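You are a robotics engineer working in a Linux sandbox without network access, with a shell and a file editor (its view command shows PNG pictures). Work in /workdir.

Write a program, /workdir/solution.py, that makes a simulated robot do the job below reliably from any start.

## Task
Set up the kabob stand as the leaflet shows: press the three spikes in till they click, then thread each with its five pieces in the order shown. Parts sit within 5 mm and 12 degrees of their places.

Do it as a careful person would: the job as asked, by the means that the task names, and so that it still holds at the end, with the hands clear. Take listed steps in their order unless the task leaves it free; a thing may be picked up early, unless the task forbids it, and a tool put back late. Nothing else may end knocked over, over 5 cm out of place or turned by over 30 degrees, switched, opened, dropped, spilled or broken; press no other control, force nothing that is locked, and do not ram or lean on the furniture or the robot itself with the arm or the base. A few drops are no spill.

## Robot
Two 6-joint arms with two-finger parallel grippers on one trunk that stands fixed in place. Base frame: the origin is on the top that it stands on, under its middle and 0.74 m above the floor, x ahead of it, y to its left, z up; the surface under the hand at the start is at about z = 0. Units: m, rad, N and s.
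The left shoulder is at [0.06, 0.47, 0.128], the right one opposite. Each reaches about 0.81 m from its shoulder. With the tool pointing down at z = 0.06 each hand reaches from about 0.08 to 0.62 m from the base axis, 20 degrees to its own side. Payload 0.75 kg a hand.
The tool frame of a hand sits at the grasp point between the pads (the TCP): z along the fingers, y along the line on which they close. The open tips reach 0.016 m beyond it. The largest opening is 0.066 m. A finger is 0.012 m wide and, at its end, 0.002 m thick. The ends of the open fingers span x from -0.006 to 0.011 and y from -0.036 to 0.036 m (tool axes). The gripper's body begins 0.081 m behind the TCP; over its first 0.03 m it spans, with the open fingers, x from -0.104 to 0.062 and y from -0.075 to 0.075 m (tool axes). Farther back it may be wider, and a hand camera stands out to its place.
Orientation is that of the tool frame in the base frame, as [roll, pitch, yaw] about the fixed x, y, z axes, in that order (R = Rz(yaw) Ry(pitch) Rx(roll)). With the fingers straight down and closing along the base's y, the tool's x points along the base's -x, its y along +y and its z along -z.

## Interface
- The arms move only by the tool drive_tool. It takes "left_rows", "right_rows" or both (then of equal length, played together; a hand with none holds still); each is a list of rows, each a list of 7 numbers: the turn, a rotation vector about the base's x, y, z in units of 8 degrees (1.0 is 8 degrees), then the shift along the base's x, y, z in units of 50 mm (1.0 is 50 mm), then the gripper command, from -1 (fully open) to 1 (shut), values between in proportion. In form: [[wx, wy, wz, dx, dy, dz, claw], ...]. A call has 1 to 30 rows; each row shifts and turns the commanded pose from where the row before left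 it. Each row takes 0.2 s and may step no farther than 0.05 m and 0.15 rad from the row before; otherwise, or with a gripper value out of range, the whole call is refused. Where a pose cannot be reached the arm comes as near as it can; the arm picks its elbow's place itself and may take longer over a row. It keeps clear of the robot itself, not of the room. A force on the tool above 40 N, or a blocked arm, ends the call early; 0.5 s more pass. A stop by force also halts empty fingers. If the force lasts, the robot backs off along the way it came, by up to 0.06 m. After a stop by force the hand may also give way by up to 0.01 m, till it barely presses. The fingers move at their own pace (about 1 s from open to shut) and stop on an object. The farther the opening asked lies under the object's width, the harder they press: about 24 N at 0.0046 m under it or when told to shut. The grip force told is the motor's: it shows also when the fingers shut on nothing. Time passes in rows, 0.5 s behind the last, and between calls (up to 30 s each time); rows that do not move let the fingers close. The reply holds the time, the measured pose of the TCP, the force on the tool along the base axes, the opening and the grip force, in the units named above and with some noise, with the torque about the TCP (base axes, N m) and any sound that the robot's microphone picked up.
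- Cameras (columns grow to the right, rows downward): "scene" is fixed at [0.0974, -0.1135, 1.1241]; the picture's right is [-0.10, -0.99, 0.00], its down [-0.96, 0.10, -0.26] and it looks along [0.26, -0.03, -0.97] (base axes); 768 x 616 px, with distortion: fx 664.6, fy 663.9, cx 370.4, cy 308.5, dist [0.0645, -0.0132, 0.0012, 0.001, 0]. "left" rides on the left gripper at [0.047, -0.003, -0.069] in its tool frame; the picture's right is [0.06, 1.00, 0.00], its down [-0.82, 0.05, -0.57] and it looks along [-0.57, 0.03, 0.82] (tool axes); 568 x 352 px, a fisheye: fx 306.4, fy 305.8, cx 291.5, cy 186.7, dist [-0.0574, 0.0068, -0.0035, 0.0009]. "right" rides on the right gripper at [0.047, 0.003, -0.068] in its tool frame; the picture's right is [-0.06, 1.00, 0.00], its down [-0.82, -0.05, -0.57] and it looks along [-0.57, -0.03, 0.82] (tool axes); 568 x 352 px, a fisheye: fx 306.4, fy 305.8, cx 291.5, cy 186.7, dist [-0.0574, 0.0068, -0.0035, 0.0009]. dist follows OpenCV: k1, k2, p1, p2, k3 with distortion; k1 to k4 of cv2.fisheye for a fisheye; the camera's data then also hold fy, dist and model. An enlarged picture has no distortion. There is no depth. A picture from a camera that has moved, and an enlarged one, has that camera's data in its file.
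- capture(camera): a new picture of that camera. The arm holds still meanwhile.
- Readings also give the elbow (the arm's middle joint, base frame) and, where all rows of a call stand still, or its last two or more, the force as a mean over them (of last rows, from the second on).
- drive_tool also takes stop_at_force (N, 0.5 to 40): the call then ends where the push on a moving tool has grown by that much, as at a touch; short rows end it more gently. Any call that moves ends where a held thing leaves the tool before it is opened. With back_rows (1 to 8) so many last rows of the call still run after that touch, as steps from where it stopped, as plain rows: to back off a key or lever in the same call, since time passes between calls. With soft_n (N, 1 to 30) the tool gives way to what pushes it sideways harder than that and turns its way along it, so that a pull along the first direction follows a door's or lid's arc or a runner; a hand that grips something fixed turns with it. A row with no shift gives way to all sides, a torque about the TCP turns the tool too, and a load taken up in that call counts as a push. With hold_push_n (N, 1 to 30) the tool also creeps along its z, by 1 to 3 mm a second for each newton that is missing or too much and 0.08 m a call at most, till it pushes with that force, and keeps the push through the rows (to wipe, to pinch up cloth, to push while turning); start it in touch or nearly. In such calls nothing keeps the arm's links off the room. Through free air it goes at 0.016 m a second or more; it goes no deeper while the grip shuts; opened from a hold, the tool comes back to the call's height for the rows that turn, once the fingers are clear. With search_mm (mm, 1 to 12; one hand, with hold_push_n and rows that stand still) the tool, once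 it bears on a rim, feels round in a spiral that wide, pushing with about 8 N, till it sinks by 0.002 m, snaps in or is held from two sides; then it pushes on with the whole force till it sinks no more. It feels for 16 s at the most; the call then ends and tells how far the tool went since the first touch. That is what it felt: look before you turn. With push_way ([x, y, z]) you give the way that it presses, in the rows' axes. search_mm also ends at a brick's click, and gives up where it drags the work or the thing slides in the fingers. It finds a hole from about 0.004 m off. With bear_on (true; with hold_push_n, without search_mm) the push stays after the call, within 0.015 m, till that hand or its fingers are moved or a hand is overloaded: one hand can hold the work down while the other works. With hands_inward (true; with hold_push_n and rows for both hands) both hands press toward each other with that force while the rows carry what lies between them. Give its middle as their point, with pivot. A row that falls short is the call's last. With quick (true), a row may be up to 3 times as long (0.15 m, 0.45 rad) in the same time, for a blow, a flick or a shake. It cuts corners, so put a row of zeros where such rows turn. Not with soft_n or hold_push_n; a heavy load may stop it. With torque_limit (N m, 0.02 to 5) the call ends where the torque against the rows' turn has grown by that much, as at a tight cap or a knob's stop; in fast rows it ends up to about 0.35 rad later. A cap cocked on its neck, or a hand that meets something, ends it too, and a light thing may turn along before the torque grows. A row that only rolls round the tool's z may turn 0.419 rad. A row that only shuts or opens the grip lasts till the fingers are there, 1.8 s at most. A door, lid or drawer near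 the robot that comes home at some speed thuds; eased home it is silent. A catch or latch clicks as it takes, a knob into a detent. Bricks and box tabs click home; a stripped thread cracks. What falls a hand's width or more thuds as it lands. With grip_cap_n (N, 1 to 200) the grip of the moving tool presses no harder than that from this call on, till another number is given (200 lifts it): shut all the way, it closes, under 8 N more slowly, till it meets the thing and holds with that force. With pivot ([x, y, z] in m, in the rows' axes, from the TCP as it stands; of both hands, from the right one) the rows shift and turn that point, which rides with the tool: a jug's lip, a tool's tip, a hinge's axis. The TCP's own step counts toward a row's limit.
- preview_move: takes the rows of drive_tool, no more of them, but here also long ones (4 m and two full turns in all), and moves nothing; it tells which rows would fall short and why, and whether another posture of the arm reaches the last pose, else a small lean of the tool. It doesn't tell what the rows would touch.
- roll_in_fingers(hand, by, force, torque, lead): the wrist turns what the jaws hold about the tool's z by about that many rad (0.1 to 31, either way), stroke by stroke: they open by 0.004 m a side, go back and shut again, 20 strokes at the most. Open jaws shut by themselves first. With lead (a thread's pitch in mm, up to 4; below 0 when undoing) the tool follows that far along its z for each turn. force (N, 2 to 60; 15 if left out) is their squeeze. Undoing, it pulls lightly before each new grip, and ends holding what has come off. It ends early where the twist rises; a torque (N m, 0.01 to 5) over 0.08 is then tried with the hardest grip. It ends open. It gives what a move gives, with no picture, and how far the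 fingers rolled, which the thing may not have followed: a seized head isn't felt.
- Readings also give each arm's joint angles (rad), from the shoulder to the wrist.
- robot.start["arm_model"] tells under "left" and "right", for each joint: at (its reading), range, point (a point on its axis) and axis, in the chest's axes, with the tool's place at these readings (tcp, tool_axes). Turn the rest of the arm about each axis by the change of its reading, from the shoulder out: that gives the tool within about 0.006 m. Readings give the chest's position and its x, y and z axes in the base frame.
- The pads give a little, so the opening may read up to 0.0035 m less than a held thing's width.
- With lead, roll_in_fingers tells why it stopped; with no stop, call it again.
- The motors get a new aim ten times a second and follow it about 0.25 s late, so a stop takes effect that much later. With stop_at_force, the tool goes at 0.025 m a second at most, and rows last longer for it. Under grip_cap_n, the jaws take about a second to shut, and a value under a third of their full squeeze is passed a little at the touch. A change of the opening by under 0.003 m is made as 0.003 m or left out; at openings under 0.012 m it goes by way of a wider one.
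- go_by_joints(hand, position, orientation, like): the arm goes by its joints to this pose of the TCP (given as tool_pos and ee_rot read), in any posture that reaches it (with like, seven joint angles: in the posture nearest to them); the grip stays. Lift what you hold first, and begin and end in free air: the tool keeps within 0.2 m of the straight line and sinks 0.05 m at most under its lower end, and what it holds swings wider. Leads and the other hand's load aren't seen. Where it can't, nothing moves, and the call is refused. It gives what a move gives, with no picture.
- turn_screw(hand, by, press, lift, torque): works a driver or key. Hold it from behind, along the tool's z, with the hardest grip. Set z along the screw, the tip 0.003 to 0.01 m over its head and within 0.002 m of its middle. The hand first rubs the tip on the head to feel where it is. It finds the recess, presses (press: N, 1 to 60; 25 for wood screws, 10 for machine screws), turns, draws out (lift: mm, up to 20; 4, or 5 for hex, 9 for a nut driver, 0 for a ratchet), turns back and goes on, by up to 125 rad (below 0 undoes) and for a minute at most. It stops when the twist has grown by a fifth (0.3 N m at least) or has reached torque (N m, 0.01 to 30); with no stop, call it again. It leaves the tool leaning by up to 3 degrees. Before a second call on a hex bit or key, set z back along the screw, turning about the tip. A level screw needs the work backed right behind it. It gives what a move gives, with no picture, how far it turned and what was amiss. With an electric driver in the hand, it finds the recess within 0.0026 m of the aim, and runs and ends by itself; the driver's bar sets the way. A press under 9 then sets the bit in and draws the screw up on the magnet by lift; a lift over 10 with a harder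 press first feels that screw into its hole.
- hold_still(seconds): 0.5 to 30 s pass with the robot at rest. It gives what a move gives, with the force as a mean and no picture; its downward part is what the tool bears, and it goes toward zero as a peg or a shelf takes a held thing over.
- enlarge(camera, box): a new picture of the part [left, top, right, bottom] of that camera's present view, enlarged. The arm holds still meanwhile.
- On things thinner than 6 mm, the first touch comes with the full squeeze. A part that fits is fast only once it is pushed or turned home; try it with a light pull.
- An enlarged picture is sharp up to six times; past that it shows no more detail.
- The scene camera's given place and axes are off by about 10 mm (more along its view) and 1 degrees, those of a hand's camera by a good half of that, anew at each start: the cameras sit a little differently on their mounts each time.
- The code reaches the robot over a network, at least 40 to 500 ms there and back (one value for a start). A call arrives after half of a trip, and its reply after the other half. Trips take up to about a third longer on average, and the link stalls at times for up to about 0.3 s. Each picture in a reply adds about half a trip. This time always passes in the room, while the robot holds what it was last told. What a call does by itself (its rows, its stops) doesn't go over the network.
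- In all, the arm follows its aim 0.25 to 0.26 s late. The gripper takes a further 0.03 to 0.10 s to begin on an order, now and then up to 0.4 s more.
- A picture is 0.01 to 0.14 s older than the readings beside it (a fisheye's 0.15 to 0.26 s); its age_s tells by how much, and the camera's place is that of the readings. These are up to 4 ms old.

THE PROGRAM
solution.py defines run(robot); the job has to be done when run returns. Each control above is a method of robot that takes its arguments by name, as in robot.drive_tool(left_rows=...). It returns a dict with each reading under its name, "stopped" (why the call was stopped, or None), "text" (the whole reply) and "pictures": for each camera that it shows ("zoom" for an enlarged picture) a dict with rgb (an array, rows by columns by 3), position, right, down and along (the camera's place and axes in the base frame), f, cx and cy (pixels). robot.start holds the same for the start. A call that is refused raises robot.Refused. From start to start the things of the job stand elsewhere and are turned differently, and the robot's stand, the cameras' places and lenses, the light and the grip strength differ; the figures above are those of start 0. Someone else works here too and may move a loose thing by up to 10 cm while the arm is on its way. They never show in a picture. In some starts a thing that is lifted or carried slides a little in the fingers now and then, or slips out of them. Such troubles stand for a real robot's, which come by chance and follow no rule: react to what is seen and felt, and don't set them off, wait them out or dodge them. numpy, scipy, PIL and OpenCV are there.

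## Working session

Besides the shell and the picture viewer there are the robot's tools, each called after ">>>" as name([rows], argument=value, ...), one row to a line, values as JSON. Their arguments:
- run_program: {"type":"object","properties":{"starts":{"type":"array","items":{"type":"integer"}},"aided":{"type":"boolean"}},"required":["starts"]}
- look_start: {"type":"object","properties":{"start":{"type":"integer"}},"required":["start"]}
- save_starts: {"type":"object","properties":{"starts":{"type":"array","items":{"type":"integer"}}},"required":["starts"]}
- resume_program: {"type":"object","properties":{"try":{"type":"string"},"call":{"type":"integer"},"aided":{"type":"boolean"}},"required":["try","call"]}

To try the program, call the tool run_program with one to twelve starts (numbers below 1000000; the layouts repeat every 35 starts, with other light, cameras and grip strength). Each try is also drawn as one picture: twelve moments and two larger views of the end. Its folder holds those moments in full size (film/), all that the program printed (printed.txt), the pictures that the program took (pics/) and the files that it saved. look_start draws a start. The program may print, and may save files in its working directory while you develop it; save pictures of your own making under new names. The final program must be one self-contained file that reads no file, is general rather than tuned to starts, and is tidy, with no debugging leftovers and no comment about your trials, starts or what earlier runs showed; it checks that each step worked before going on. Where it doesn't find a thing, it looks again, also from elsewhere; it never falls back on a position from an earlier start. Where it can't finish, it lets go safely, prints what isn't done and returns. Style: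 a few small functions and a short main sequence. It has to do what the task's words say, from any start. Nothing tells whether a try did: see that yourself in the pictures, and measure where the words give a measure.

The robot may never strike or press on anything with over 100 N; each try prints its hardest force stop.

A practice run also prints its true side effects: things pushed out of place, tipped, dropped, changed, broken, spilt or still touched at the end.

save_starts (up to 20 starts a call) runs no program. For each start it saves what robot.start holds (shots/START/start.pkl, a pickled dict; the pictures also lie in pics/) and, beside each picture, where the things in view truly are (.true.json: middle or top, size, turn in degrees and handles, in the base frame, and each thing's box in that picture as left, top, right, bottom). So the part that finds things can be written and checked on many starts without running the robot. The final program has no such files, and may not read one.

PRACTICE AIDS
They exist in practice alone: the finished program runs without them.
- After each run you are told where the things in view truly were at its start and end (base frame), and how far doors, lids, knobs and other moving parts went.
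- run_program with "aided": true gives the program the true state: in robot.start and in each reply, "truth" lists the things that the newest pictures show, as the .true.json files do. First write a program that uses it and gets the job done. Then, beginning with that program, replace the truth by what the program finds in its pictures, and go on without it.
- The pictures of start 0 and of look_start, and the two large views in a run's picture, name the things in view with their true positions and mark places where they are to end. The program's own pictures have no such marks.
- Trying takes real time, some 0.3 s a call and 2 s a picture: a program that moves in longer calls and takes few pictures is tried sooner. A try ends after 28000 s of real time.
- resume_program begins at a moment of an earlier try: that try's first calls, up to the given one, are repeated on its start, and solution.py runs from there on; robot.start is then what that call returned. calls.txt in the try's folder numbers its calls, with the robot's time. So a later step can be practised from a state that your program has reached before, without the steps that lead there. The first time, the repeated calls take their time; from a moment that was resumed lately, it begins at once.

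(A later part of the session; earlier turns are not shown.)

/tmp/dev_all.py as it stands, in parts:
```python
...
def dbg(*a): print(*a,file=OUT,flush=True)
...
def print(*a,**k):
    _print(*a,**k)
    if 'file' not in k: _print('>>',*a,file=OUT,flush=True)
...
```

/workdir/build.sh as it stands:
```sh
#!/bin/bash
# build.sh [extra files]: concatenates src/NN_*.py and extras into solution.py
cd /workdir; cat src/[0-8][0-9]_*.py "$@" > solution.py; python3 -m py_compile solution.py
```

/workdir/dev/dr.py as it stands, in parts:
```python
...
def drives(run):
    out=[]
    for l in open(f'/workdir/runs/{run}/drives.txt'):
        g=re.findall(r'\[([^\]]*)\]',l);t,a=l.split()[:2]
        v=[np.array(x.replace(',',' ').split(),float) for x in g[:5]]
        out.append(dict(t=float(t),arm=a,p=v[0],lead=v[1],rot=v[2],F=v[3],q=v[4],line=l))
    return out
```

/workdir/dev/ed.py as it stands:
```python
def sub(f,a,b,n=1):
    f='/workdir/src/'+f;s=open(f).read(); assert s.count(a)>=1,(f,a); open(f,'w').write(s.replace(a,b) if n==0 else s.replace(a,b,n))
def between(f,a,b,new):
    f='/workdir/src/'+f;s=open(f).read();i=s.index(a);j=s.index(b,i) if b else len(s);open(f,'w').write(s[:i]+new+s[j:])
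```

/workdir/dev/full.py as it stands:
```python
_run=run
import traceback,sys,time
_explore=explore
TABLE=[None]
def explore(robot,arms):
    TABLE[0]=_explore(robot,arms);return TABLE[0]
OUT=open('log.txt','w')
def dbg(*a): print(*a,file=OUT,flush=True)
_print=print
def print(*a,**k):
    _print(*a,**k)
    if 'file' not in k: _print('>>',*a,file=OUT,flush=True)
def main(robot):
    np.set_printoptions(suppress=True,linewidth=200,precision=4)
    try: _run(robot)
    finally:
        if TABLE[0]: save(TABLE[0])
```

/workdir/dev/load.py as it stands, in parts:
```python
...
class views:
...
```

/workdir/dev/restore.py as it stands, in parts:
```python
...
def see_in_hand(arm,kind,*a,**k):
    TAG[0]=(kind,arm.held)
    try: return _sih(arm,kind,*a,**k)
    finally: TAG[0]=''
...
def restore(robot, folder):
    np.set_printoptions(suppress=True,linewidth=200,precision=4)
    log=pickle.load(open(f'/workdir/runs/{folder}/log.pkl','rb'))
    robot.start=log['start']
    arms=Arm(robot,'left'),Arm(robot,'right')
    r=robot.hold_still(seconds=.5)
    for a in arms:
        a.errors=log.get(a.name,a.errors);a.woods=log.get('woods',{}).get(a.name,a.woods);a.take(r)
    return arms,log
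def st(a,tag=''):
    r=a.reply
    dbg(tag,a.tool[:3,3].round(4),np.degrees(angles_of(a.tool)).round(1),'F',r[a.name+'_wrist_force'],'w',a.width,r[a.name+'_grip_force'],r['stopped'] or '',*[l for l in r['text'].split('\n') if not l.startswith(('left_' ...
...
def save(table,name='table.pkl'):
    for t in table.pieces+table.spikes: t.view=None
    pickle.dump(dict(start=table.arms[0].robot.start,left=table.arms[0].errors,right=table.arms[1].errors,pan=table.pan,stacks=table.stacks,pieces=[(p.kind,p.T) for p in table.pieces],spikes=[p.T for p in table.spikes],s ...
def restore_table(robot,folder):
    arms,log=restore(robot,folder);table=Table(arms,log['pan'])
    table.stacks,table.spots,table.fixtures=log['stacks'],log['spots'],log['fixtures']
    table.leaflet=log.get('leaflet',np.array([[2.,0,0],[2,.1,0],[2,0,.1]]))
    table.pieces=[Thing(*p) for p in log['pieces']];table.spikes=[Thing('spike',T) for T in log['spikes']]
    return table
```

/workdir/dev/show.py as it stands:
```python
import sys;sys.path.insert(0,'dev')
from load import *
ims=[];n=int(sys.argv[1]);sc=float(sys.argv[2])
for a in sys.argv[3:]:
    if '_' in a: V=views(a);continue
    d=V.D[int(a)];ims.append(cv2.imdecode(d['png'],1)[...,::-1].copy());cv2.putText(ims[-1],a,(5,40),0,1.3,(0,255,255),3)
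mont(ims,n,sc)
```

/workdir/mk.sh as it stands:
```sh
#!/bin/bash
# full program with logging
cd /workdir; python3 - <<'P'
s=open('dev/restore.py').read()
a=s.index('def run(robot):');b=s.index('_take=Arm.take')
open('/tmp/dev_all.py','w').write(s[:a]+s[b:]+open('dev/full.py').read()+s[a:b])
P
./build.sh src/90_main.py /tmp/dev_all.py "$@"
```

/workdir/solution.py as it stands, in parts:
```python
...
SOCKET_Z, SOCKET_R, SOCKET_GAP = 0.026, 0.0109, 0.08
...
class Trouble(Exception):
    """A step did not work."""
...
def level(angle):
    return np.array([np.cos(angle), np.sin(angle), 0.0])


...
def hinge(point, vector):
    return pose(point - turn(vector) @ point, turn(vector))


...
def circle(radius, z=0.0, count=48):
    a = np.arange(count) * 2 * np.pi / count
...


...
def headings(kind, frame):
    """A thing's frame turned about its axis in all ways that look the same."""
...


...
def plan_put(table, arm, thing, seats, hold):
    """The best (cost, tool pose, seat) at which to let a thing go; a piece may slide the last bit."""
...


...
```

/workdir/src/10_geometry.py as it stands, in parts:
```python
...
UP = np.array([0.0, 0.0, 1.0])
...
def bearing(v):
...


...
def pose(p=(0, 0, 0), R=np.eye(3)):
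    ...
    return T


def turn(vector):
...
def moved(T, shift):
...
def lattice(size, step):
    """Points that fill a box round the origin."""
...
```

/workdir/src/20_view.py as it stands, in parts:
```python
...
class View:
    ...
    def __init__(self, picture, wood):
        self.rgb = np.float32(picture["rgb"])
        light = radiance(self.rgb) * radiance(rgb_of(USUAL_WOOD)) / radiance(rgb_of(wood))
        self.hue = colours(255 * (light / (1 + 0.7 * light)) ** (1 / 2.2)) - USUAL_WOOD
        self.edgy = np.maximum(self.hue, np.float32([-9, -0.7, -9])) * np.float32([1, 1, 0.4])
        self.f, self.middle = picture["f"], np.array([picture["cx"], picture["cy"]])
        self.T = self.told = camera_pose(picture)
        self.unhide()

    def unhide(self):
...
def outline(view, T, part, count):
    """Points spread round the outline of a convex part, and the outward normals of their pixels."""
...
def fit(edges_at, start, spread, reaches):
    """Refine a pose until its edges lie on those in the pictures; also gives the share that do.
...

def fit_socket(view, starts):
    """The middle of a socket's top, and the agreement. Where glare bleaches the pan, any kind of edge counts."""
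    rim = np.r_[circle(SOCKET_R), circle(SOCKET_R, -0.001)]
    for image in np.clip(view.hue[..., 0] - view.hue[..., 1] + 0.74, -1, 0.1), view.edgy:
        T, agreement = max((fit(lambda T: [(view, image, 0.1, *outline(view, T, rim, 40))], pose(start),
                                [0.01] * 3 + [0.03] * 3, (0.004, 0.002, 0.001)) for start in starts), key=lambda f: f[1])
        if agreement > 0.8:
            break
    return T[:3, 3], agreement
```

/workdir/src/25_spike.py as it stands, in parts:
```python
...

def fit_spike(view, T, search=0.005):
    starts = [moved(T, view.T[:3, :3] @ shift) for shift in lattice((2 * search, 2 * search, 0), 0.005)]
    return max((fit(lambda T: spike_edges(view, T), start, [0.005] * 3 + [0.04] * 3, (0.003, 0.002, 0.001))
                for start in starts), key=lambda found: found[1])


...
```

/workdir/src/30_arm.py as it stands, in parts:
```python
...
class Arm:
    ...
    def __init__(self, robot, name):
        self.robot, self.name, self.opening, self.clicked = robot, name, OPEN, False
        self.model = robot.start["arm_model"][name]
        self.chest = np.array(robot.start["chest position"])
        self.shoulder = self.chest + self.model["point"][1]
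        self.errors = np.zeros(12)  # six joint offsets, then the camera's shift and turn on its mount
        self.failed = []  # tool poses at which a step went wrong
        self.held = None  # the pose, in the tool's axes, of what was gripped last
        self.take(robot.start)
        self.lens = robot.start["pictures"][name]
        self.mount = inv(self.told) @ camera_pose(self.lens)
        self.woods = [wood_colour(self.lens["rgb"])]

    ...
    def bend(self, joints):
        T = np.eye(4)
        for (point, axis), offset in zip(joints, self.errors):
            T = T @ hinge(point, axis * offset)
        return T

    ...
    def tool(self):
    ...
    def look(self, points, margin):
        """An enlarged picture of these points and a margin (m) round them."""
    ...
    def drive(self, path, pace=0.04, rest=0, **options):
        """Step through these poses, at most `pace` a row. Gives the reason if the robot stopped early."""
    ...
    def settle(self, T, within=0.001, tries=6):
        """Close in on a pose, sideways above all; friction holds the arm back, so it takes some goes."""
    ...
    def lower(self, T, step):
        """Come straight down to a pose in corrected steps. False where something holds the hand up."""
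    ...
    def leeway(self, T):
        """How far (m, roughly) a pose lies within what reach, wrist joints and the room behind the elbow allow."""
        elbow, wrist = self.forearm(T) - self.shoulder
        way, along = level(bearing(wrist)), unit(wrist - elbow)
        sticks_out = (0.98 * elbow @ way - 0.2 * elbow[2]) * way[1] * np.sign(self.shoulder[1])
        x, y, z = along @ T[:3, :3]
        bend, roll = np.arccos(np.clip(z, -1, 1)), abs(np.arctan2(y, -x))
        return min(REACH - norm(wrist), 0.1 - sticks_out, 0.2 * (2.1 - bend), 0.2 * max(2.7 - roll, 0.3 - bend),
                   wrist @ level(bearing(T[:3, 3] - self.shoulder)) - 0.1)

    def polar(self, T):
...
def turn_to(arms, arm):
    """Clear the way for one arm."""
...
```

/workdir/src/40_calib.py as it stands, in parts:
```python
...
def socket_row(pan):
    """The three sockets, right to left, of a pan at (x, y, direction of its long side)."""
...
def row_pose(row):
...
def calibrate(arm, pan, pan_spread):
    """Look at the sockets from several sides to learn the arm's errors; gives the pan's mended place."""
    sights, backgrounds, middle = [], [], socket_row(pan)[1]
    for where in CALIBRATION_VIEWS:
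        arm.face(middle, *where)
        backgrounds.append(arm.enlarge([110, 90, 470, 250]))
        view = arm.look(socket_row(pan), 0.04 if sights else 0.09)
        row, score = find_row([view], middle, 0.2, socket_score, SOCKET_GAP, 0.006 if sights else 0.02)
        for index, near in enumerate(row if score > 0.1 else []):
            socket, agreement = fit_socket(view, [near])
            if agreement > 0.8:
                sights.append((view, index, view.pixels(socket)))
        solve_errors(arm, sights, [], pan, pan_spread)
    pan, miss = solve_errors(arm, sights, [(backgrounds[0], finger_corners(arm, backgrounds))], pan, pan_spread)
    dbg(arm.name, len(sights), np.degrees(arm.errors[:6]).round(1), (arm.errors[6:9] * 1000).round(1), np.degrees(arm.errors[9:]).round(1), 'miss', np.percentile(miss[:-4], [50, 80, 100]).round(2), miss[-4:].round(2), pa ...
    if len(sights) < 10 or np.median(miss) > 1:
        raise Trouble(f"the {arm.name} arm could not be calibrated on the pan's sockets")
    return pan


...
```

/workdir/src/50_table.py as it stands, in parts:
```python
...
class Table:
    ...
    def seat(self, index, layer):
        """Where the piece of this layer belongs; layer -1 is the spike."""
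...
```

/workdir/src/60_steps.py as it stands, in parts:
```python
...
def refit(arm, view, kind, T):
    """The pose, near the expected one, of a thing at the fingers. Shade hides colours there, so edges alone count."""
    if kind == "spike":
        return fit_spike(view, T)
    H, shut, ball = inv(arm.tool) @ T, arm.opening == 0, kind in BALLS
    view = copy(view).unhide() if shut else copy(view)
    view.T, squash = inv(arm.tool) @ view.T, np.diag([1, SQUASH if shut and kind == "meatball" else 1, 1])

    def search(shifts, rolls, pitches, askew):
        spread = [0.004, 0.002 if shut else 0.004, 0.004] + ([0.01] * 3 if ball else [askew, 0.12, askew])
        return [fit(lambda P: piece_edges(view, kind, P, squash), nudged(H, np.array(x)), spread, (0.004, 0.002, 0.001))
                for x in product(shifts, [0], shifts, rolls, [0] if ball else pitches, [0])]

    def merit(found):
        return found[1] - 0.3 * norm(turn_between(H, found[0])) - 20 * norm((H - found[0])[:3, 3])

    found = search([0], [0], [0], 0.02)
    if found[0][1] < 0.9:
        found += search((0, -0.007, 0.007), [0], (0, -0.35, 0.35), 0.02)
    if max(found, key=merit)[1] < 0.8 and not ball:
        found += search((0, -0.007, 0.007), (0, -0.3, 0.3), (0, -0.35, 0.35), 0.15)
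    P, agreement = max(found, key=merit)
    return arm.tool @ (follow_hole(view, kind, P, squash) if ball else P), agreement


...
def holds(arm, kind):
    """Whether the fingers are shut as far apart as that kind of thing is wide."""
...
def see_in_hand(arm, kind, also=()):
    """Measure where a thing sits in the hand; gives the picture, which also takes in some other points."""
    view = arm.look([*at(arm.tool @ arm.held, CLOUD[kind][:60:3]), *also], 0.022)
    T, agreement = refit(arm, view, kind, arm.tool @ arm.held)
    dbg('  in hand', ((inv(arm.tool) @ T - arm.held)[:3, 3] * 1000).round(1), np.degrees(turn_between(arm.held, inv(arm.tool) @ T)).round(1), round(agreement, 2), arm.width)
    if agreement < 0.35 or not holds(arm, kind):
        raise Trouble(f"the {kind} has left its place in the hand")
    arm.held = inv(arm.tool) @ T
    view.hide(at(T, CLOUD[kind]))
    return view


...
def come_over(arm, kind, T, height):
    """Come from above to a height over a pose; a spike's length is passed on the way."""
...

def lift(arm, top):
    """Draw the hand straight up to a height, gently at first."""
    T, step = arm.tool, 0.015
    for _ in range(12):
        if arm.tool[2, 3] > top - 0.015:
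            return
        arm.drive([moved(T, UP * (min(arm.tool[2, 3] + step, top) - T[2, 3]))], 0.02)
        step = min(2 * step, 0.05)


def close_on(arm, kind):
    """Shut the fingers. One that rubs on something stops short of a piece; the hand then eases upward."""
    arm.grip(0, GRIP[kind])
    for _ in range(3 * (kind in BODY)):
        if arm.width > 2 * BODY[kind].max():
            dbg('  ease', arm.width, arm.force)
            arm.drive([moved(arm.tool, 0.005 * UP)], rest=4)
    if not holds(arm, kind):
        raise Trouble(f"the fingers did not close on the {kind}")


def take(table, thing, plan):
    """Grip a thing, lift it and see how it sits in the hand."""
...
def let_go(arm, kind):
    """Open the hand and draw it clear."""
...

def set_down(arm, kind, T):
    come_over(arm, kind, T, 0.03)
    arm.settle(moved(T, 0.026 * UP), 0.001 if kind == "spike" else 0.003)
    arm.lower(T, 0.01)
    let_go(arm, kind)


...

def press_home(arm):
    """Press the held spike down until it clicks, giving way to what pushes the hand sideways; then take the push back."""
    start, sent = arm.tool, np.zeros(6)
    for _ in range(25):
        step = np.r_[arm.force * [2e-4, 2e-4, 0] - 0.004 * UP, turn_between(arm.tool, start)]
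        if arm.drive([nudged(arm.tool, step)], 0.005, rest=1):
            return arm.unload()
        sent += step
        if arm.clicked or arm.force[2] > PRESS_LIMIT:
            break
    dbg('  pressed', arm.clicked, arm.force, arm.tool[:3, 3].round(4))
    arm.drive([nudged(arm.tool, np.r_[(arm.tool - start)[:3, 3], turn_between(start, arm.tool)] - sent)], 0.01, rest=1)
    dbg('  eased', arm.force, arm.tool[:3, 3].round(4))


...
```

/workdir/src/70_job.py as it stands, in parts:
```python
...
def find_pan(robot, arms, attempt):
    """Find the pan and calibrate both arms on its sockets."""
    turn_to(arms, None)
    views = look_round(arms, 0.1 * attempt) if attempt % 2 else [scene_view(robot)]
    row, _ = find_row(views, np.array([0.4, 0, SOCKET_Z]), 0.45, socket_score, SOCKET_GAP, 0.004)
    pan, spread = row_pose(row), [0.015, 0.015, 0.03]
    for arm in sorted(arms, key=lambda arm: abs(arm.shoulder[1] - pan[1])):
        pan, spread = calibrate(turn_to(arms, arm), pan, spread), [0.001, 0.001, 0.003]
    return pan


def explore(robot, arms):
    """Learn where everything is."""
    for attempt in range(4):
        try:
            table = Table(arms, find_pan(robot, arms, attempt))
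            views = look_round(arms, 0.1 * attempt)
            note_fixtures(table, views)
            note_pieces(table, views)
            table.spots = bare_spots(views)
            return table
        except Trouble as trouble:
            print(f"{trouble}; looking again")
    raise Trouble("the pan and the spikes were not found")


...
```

```bash
cd /workdir && cat > dev/exp8.py <<'E'
def main(robot):
    table=restore_table(robot,'029_start1071');arm=table.arms[0];arm.opening=0
    table.pan=np.array([0.4008,0.1409,1.5412])
    arm.held=pickle.load(open('/workdir/runs/029_start1071/views.pkl','rb'))[51]['tag'][1]
    R=arm.tool;socket=socket_row(table.pan)[0];P=pose(table.seat(0,-1)[:3,3],turn(UP*bearing((arm.tool@arm.held)[:3,0])))
    for off in ((0,0),(4,0),(0,4),(-4,0),(0,-4),(3,3)):
        view=see_in_hand(arm,'spike',[socket,socket+.12*UP]).unhide()
        found,a=fit_socket(view,socket+lattice((.01,.01,0),.005))
        T=moved(P,found-socket)@inv(arm.held);dbg('TRIAL',off,(found-socket)*1000,round(a,2),'T',T[:3,3]*1000)
        G=moved(T,np.r_[off,0]/1000)
        arm.settle(moved(G,.028*UP),.0007);st(arm,' settled')
        ok=arm.lower(moved(G,.017*UP),.006);st(arm,f' lowered {ok}')
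        arm.look([socket,socket+.03*UP],.02)
        claw=[0.]*6+[1.]
        arm.take(robot.drive_tool(left_rows=[claw]*5,hold_push_n=8,search_mm=6,push_way=[0,0,-1]));st(arm,f' search t={arm.reply["t"]}')
        dbg('  off from T',(arm.tool-T)[:3,3]*1000)
        arm.look([socket,socket+.03*UP],.02)
        if arm.clicked: break
        lift(arm,T[2,3]+.06);arm.lower(moved(T,.03*UP),.02)
E
./build.sh dev/restore.py dev/exp8.py
```

```text
(no output)
```

>>> resume_program(try="029_start1071", call=174)

```text
start 1071: the program ran to its end; ended at 371 s after 87 calls; force stops 0; side effects: stand spike is still touched; picture: runs/030_start1071/film.png
truly, at the start (base frame, m): iron drip pan middle [0.398, 0.144, 0.013], turned -92.0 degrees; zucchini wheel middle [0.488, -0.063, 0.014], turned -97.0 degrees; beef meatball middle [0.588, 0.582, 0.016], turned 156.0 degrees; red onion wheel middle [0.255, 0.039, 0.009], turned 58.0 degrees; paneer cube middle [0.494, 0.336, 0.013], turned 14.0 degrees; yellow tomato middle [0.417, -0.305, 0.015], turned 32.0 degrees; red onion wheel middle [0.39, -0.135, 0.013], turned -88.0 degrees; paneer cube middle [0.479, 0.666, 0.013], turned -74.0 degrees; yellow tomato middle [0.134, -0.237, 0.015], turned 32.0 degrees; zucchini wheel middle [0.428, -0.045, 0.014], turned -101.0 degrees; beef meatball middle [0.42, 0.495, 0.028], turned -88.0 degrees; zucchini wheel middle [0.287, -0.226, 0.014], turned 128.0 degrees; beef meatball middle [0.257, 0.597, 0.028], turned -128.0 degrees; red onion wheel middle [0.671, -0.128, 0.009], turned 54.0 degrees; paneer cube middle [0.289, 0.658, 0.013], turned 118.0 degrees; yellow tomato middle [0.491, -0.121, 0.019], turned 75.0 degrees
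truly, at the end (base frame, m): iron drip pan middle [0.39, 0.15, 0.013], turned -95.0 degrees; zucchini wheel middle [0.488, -0.063, 0.014], turned -97.0 degrees; beef meatball middle [0.588, 0.582, 0.016], turned 156.0 degrees; red onion wheel middle [0.255, 0.039, 0.009], turned 58.0 degrees; paneer cube middle [0.494, 0.336, 0.013], turned 14.0 degrees; yellow tomato middle [0.417, -0.305, 0.015], turned 32.0 degrees; red onion wheel middle [0.39, -0.135, 0.013], turned -88.0 degrees; paneer cube middle [0.479, 0.666, 0.013], turned -74.0 degrees; yellow tomato middle [0.134, -0.237, 0.015], turned 32.0 degrees; zucchini wheel middle [0.428, -0.045, 0.014], turned -101.0 degrees; beef meatball middle [0.417, 0.494, 0.028], turned -88.0 degrees; zucchini wheel middle [0.287, -0.226, 0.014], turned 128.0 degrees; beef meatball middle [0.255, 0.597, 0.028], turned -129.0 degrees; red onion wheel middle [0.671, -0.128, 0.009], turned 54.0 degrees; paneer cube middle [0.289, 0.658, 0.013], turned 118.0 degrees; yellow tomato middle [0.491, -0.121, 0.019], turned 75.0 degrees
3.4 
 search t=282.4 [0.3935 0.0641 0.0468] [-42.6  46.3  -0.9] F [11.0, -13.3, 4.5] w 0.0046 33.4  the left tool went since the first touch: [-0.0024, 0.0013, -0.0033]
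  off from T [-1.3196  0.8782 -2.8051]
  in hand [-1.7  0.2 -0.9] [-0.  -0.3  0. ] 0.5 0.0046
TRIAL (4, 0) [-9.0509  4.1838 -0.0054] 0.96 T [385.4449  67.832   47.6888]
 settled [0.3901 0.068  0.077 ] [-40.2  45.   -1. ] F [1.7, -0.6, -2.1] w 0.0046 33.0 
 lowered True [0.3892 0.0674 0.0657] [-41.1  44.9  -0.5] F [-0.4, -0.2, -0.2] w 0.0046 33.0 
 search t=307.6 [0.3844 0.0696 0.0551] [-40.6  45.3  -0.7] F [2.8, -3.5, -0.8] w 0.0046 33.4 stopped in row 5 (left hand): it sank and bears again, or is held from two sides; the commanded pose is now the measured one the left tool went since the first touch: [-0.0062, 0.0027, -0.0088] stopped in row 5 (left hand): it sank and bears again, or is held from two sides; the commanded pose is now the measured one
  off from T [-1.0639  1.754   7.4577]
  in hand [ 0.1 -0.1 -0.1] [ 0.  -0.3 -0. ] 0.47 0.0046
TRIAL (0, 4) [-10.1532   4.5831  -0.2017] 1.0 T [384.5246  68.1487  47.5113]
 settled [0.3837 0.0717 0.076 ] [-40.7  44.5  -0.6] F [1.1, -0.2, -2.8] w 0.0046 33.4 
 lowered True [0.3851 0.0733 0.0648] [-41.1  44.1  -0.1] F [1.0, -1.0, 1.9] w 0.0046 33.3 
 search t=334.2 [0.3844 0.0685 0.0469] [-41.   45.1  -0.4] F [0.5, 0.0, 3.5] w 0.0046 33.0 stopped in row 5 (left hand): it sank and bears again, or is held from two sides; the commanded pose is now the measured one the left tool went since the first touch: [0.0018, -0.002, -0.0085] stopped in row 5 (left hand): it sank and bears again, or is held from two sides; the commanded pose is now the measured one
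  off from T [-0.1205  0.3158 -0.626 ]
  in hand [-0.7 -0.4 -0.6] [ 0.1 -0.6 -0.1] 0.57 0.0046
TRIAL (-4, 0) [-11.3327   5.445   -0.2156] 1.0 T [383.6243  69.2182  46.6393]
 settled [0.3793 0.0687 0.0734] [-41.1  44.   -0.2] F [0.2, 1.1, -1.5] w 0.0046 32.9 
 lowered True [0.3803 0.0704 0.0637] [-40.7  43.7  -0.4] F [0.5, 0.4, 1.4] w 0.0046 32.8 
 search t=369.8 [0.3828 0.0695 0.0457] [-39.4  45.1  -0.2] F [1.1, -1.7, -0.5] w 0.0046 32.4 stopped in row 5 (left hand): it sank and bears again, or is held from two sides; the commanded pose is now the measured one the left tool went since the first touch: [0.0003, -0.0009, -0.006] heard: snap stopped in row 5 (left hand): it sank and bears again, or is held from two sides; the commanded pose is now the measured one
  off from T [-0.8441  0.272  -0.9597]
```

```bash
cd /workdir && head -5 runs/030_start1071/printed.txt | cut -c1-250; python3 dev/show.py 4 0.6 030_start1071 1 2 4 5 7 8 10 11
```

```text
  in hand [ 0.5  0.3 -0.7] [ 0.5 -0.5 -0.5] 0.71 0.0046
TRIAL (0, 0) [-0.2376 -0.2478  0.0792] 0.97 T [394.7909  63.2513  49.5718]
 settled [0.3947 0.0626 0.077 ] [-41.4  44.9   0.1] F [-0.8, 3.9, -0.5] w 0.0046 32.7 
 lowered True [0.3937 0.0631 0.0676] [-41.3  45.2  -0.3] F [-0.3, -0.1, 1.3] w 0.0046 33.4 
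 search t=282.4 [0.3935 0.0641 0.0468] [-42.6  46.3  -0.9] F [11.0, -13.3, 4.5] w 0.0046 33.4  the left tool went since the first touch: [-0.0024, 0.0013, -0.0033]
```

View /tmp/m.png

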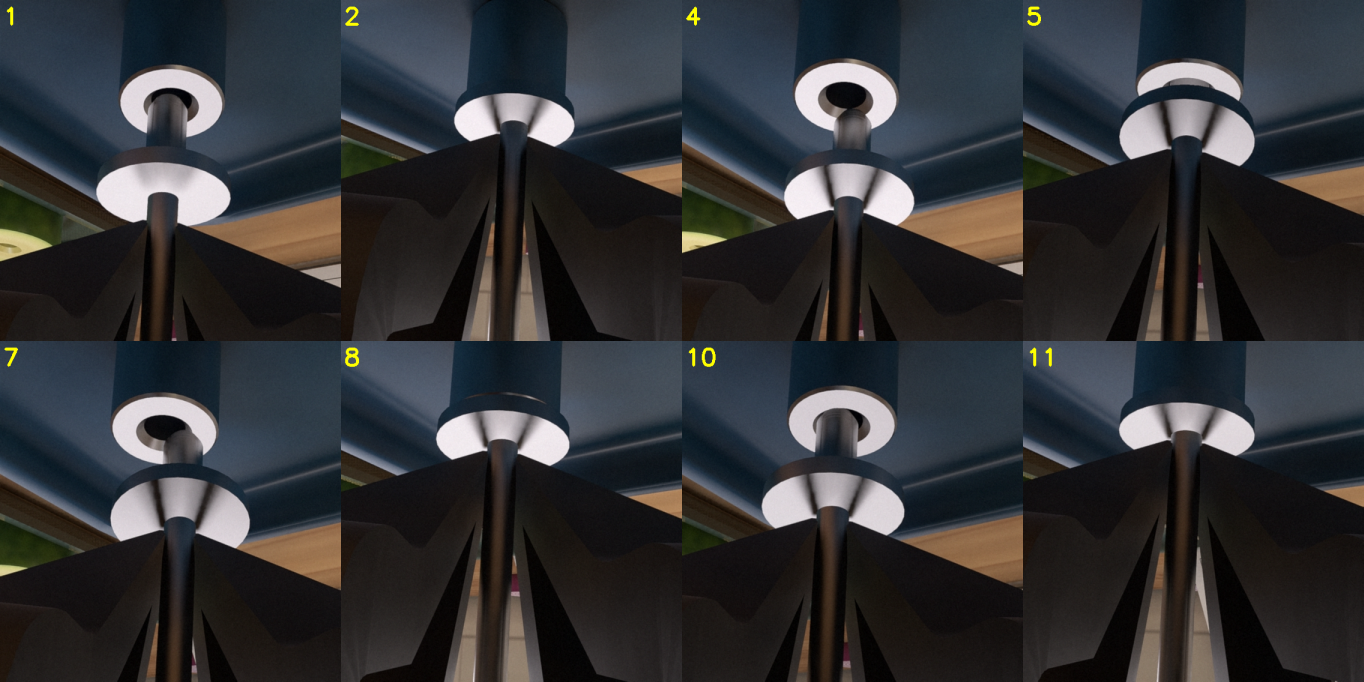

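```bash
cd /workdir && cat > dev/liftdrift.py <<'E'
import re,glob,numpy as np
np.set_printoptions(suppress=True,precision=1,linewidth=200)
out=[]
for f in glob.glob('runs/02[789]_*/drives.txt'):
    R=[]
    for l in open(f):
        g=re.findall(r'\[([^\]]*)\]',l);rest=re.sub(r'\[[^\]]*\]','|',l).split('|')
        R.append((l.split()[1],np.array([float(x) for x in g[0].split()]),float(rest[4].split()[0])))
    for a,b,c,d in zip(R,R[1:],R[2:],R[3:]):
        if a[0]==b[0]==c[0]==d[0] and abs(a[2]-b[2])>.006 and abs(a[1]-b[1]).max()<2 and b[1][2]<200 and d[1][2]>b[1][2]+15:
            r=b[1][:2]-[60,470 if a[0]=='l' else -470];n=np.linalg.norm(r);u=r/n
            out.append((n,(c[1]-b[1])[:2]@u,(c[1]-b[1])[:2]@[-u[1],u[0]],(c[1]-b[1])[2],(d[1]-b[1])[:2]@u,(d[1]-b[1])[2]))
out=np.array(out)
for lo in range(100,750,100):
    k=(out[:,0]>=lo)&(out[:,0]<lo+100)
    if k.any(): print(lo,k.sum(),out[k,1:].mean(0),out[k,1:].std(0))
E
python3 dev/liftdrift.py
```

```text
100 4 [-3.7  0.8  9.  -0.6 38.8] [1.2 0.7 4.  1.6 4.7]
200 13 [-4.2  0.   8.3 -0.1 37.2] [2.  1.  2.9 1.8 4.5]
300 22 [-4.1  0.4  6.2 -0.2 35.5] [1.  1.1 1.9 1.  2.2]
400 55 [-3.8 -0.1  2.9  0.5 31.6] [1.5 0.6 2.9 1.  3.3]
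500 30 [-3.4  0.   2.2 -0.2 29. ] [1.4 0.8 3.5 1.2 6. ]
600 9 [-1.6 -0.1  0.1 -1.3 19.1] [0.8 0.3 0.2 0.8 2.4]
```

```bash
cd /workdir && python3 - <<'E'
import sys;sys.path.insert(0,'dev')
from ed import *
between('60_steps.py','def lift(','def close_on','''def lift(arm, top):
    """Draw the hand straight up to a height, gently at first; friction would make it start off toward the shoulder."""
    T, step, outward = arm.tool, 0.015, 0.0035 * level(arm.polar(arm.tool)[0])
    for _ in range(12):
        if arm.tool[2, 3] > top - 0.015:
            return
        arm.drive([moved(T, outward + UP * (min(arm.tool[2, 3] + step, top) - T[2, 3]))], 0.02)
        step, outward = min(2 * step, 0.05), 0


''')
between('60_steps.py','def set_down(','def press_home','''def plug_in(arm, T):
    """Lower the held spike into a hole, feeling for the hole if the foot lands on its rim."""
    arm.settle(moved(T, 0.034 * UP), 0.001)
    if not arm.lower(moved(T, 0.004 * UP), 0.005) and (arm.tool - T)[2, 3] > 0.012:
        arm.drive([], rest=5, hold_push_n=8, search_mm=7, push_way=[0, 0, -1])
        dbg('  searched', ((arm.tool - T)[:3, 3] * 1000).round(1), arm.reply['stopped'])
    return (arm.tool - T)[2, 3] < 0.012


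def set_down(arm, kind, T):
    come_over(arm, kind, T, 0.035)
    if kind == "spike":
        plug_in(arm, T)
    else:
        arm.lower(T, 0.012)
    let_go(arm, kind)


def stand_spike(table, arm, spike, index):
    """Stand the held spike in a socket; each further go comes from another side."""
    for _ in range(5):
        seat, socket = table.seat(index, -1), socket_row(table.pan)[index]
        put = plan_put(table, arm, spike, headings("spike", seat), inv(arm.held))
        if not put:
            break
        come_over(arm, "spike", put[1], 0.035)
        view = see_in_hand(arm, "spike", [socket, socket + 0.12 * UP]).unhide()
        starts = socket + lattice((0.02, 0.02, 0), 0.005)
        found, agreement = fit_socket(view, starts, view.not_blue)
        if agreement < 0.8:  # glare bleaches the pan
            found, agreement = fit_socket(view, starts, view.edgy)
        dbg('  socket', ((found - socket) * 1000).round(1), round(agreement, 2))
        if agreement > 0.6:
            table.pan[:2] += 0.5 * (found - socket)[:2]
            if plug_in(arm, moved(put[2], found - socket) @ inv(arm.held)):
                return
        arm.failed.append(put[1])
        lift(arm, put[1][2, 3] + 0.07)
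    raise Trouble("the spike does not get into its socket")


''')
between('20_view.py','def fit_socket',None,'''def fit_socket(view, starts, image):
    """The middle of a socket's top, and the agreement."""
    rim = np.r_[circle(SOCKET_R), circle(SOCKET_R, -0.001)]
    T, agreement = max((fit(lambda T: [(view, image, 0.1, *outline(view, T, rim, 40))], pose(start),
                            [0.01] * 3 + [0.03] * 3, (0.004, 0.002, 0.001)) for start in starts), key=lambda found: found[1])
    return T[:3, 3], agreement
''')
sub('20_view.py','''        self.f, self.middle =''','''        self.not_blue = np.clip(self.hue[..., 0] - self.hue[..., 1] + 0.74, -1, 0.1)
        self.f, self.middle =''')
sub('40_calib.py','''fit_socket(view, [near])
            if agreement > 0.8:''','''fit_socket(view, [near], view.not_blue)
            if agreement > 0.7:''')
sub('60_steps.py','''        return fit_spike(view, T)
''','''        found = fit_spike(view, T, 0.005)
        return found if found[1] > 0.5 else fit_spike(view, T, 0.015)
''')
sub('25_spike.py','def fit_spike(view, T, search=0.005):','def fit_spike(view, T, search):')
sub('60_steps.py','''    if agreement < 0.35 or not holds(arm, kind):
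        raise Trouble(f"the {kind} has left its place in the hand")
    arm.held = inv(arm.tool) @ T
''','''    if not holds(arm, kind) or agreement < 0.4 and kind != "spike":
        raise Trouble(f"the {kind} has left its place in the hand")
    if agreement > 0.4:
        arm.held = inv(arm.tool) @ T
''')
sub('30_arm.py','''0.2 * (2.1 - bend), 0.2 * max(2.7 - roll, 0.3 - bend),
                   wrist @''','''0.2 * (2.1 - bend), 0.1 * bend ** 2,
                   0.2 * max(2.7 - roll, 0.3 - bend), wrist @''')
sub('30_arm.py','''        self.failed = []''','''        self.offset = np.zeros(3)  # makes both arms agree on where the pan is
        self.failed = []''')
sub('30_arm.py','''        T = np.eye(4)
        for (point, axis), offset in zip(joints, self.errors):
            T = T @ hinge(point, axis * offset)''','''        T = pose(self.offset)
        for (point, axis), error in zip(joints, self.errors):
            T = T @ hinge(point, axis * error)''')
between('70_job.py','    pan, spread = row_pose(row)','def explore','''    near, far = sorted(arms, key=lambda arm: abs(arm.shoulder[1] - row[1, 1]))
    first = calibrate(turn_to(arms, near), row_pose(row), [0.015, 0.015, 0.03])
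    second = calibrate(turn_to(arms, far), first, [0.001, 0.001, 0.003])
    near.offset[:2], far.offset[:2] = (second - first)[:2] / 2, (first - second)[:2] / 2
    return (first + second) / 2


''')
sub('40_calib.py','''    sights, backgrounds, middle = [], [], socket_row(pan)[1]
''','''    sights, backgrounds, middle, arm.offset = [], [], socket_row(pan)[1], np.zeros(3)
''')
s=open('dev/restore.py').read()
s=s.replace("leaflet=table.leaflet)","leaflet=table.leaflet,offsets={a.name:a.offset for a in table.arms})")
s=s.replace("a.take(r)\n    return arms","a.offset=log.get('offsets',{}).get(a.name,a.offset);a.take(r)\n    return arms")
open('dev/restore.py','w').write(s)
E
./mk.sh; python3 dev/undef.py; grep -n "def socket_score" -A4 solution.py
```

```text
undefined {}
unused ['st', 'restore_table']
244:def socket_score(hue, cell):
245-    redness = np.clip(hue[..., 0] - hue[..., 1] + 0.74, -0.7, 0.1)
246-    return ring_mean(redness, 0.006, 0.010, cell) - ring_mean(redness, 0.012, 0.017, cell) \
247-        - 2 * np.maximum(ring_mean(redness, 0.013, 0.028, cell), -0.15) - 0.3
248-
```

```bash
cd /workdir && ./mk.sh && wc -l solution.py src/*.py && ls runs | tail -8
```

```text
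  1558 solution.py
     2 src/05_dbg.py
    91 src/10_geometry.py
   191 src/20_view.py
    43 src/25_spike.py
   118 src/26_pieces.py
    23 src/27_leaflet.py
   213 src/30_arm.py
    83 src/40_calib.py
   123 src/50_table.py
   175 src/55_plan.py
   284 src/60_steps.py
   131 src/70_job.py
    17 src/90_main.py
  3052 total
027_start29
027_start5
028_start0
029_start1071
029_start1075
029_start1079
029_start1081
030_start1071
```

```bash
cd /workdir && cat src/70_job.py src/90_main.py
```

```text
# ---------------------------------------------------------------- the job

def give_back(thing, plan):
    """After a mishap: return what the hand still holds to where it was taken, and draw clear."""
    arm = plan.arm
    arm.failed.append(plan.tool)
    if holds(arm, thing.kind):
        lift(arm, TRAVEL_Z)
        set_down(arm, thing.kind, moved(plan.tool, thing.place - at(plan.tool, arm.held[:3, 3])))
    else:
        let_go(arm, thing.kind)


def add_spike(table, index):
    for _ in range(8):
        if table.stacks[index]:
            return
        plan, spike, goal = plan_spike(table, index)
        if spike.seen_by is not plan.arm:
            inspect_spike(table, plan.arm, spike)
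            continue
        arm = turn_to(table.arms, plan.arm)
        spike.seen_by, arm.clicked = None, False
        dbg('SPIKE', index, goal, arm.name, np.degrees(angles_of(plan.tool)).round())
        try:
            take(table, spike, plan)
            stand_spike(table, arm, spike, goal)
        except Trouble:
            give_back(spike, plan)
            raise
        spike.T = table.seat(goal, -1)
        if goal == index:
            press_home(arm)
        if arm.clicked:
            table.spikes.remove(spike)
            table.stacks[goal].append("spike")
        let_go(arm, "spike")
    raise Trouble("a spike does not click into its socket")


def choose_piece(table, index, kind, puts):
    """A closely seen piece for a spike, and the plan to take it. Pieces go to the spikes in their order across the table."""
    rank = sum(kind not in stack for stack in table.stacks[:index])
    places = sorted((p.place for p in table.pieces if p.kind == kind), key=lambda place: place[1])
    for k in sorted(range(len(places)), key=lambda k: abs(k - rank)):
        piece = min((p for p in table.pieces if p.kind == kind), key=lambda p: norm(p.place - places[k]))
        for _ in range(4):
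            plan = plan_piece(table, piece, puts)
            arm = plan.arm if plan else piece.seen_by or min(table.arms, key=lambda a: norm(a.shoulder - piece.place))
            if piece.seen_by is arm:
                break
            piece = inspect_piece(table, arm, piece)
        if plan and piece.seen_by is plan.arm:
            return piece, plan
    raise Trouble(f"no {kind} is seen that can be taken")


def add_piece(table, index):
    layer = len(table.stacks[index]) - 1
    kind = LAYERS[index][layer]
    puts = plan_puts(table, Thing(kind, pose()), table.seat(index, layer))
    for _ in range(5):
        piece, plan = choose_piece(table, index, kind, puts)
        arm, at_spike = turn_to(table.arms, plan.arm), False
        dbg('PIECE', layer, index, kind, arm.name, np.degrees(angles_of(plan.tool)).round(), 'direct' if plan.direct else 'relay', arm.reply['t'])
        spot = None if plan.direct else plan_set_down(table, piece, plan, puts)
        try:
            take(table, piece, plan)
            at_spike = plan.direct
            if plan.direct:
                thread(table, arm, piece, index)
            else:
                set_down(arm, kind, spot)
                piece.T = spot @ arm.held
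        except Trouble as trouble:
            print(trouble)
            give_back(piece, plan)
        piece.seen_by = piece.view = None
        if at_spike and is_seated(table, arm, index, kind):
            table.pieces.remove(piece)
            return table.stacks[index].append(kind)
    raise Trouble(f"the {kind} is not on its spike")


def persist(table, step, index):
    """Do a step; after each failure look over the whole table again, from other places."""
    for shift in (0.0, 0.2, -0.1, 0.3, 0.1):
        try:
            return step(table, index)
        except Trouble as trouble:
            print(f"{trouble}; looking again")
            table.pieces = []
            note_pieces(table, look_round(table.arms, shift))
    step(table, index)


def find_pan(robot, arms, attempt):
    """Find the pan and calibrate both arms on its sockets."""
    turn_to(arms, None)
    views = look_round(arms, 0.1 * attempt) if attempt % 2 else [scene_view(robot)]
    row, _ = find_row(views, np.array([0.4, 0, SOCKET_Z]), 0.45, socket_score, SOCKET_GAP, 0.004)
    near, far = sorted(arms, key=lambda arm: abs(arm.shoulder[1] - row[1, 1]))
    first = calibrate(turn_to(arms, near), row_pose(row), [0.015, 0.015, 0.03])
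    second = calibrate(turn_to(arms, far), first, [0.001, 0.001, 0.003])
    near.offset[:2], far.offset[:2] = (second - first)[:2] / 2, (first - second)[:2] / 2
    return (first + second) / 2


def explore(robot, arms):
    """Learn where everything is."""
    for attempt in range(4):
        try:
            table = Table(arms, find_pan(robot, arms, attempt))
            views = look_round(arms, 0.1 * attempt)
            note_fixtures(table, views)
            note_pieces(table, views)
            table.spots = bare_spots(views)
            return table
        except Trouble as trouble:
            print(f"{trouble}; looking again")
    raise Trouble("the pan and the spikes were not found")


def build(table):
    rack = np.mean([spike.place for spike in table.spikes], 0)
    for index in np.argsort(-norm(socket_row(table.pan) - rack, axis=1)):
        persist(table, add_spike, index)
    for _, index in product(OUTER, range(3)):
        persist(table, add_piece, index)


def run(robot):
    arms, table = (Arm(robot, "left"), Arm(robot, "right")), None
    try:
        table = explore(robot, arms)
        build(table)
        print("done: three spikes clicked in, five pieces seen seated on each")
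    except (Trouble, robot.Refused) as trouble:
        print(f"stopped: {trouble}")
        for name, layers, stack in zip(("right", "middle", "left"), LAYERS, table.stacks if table else [[]] * 3):
            print(f"not done at the {name} socket:", ", ".join(("spike", *layers)[len(stack):]) or "nothing")
    for arm in arms:
        try:
            arm.park()
        except (Trouble, robot.Refused) as trouble:
            print(f"the {arm.name} arm is not parked: {trouble}")
```

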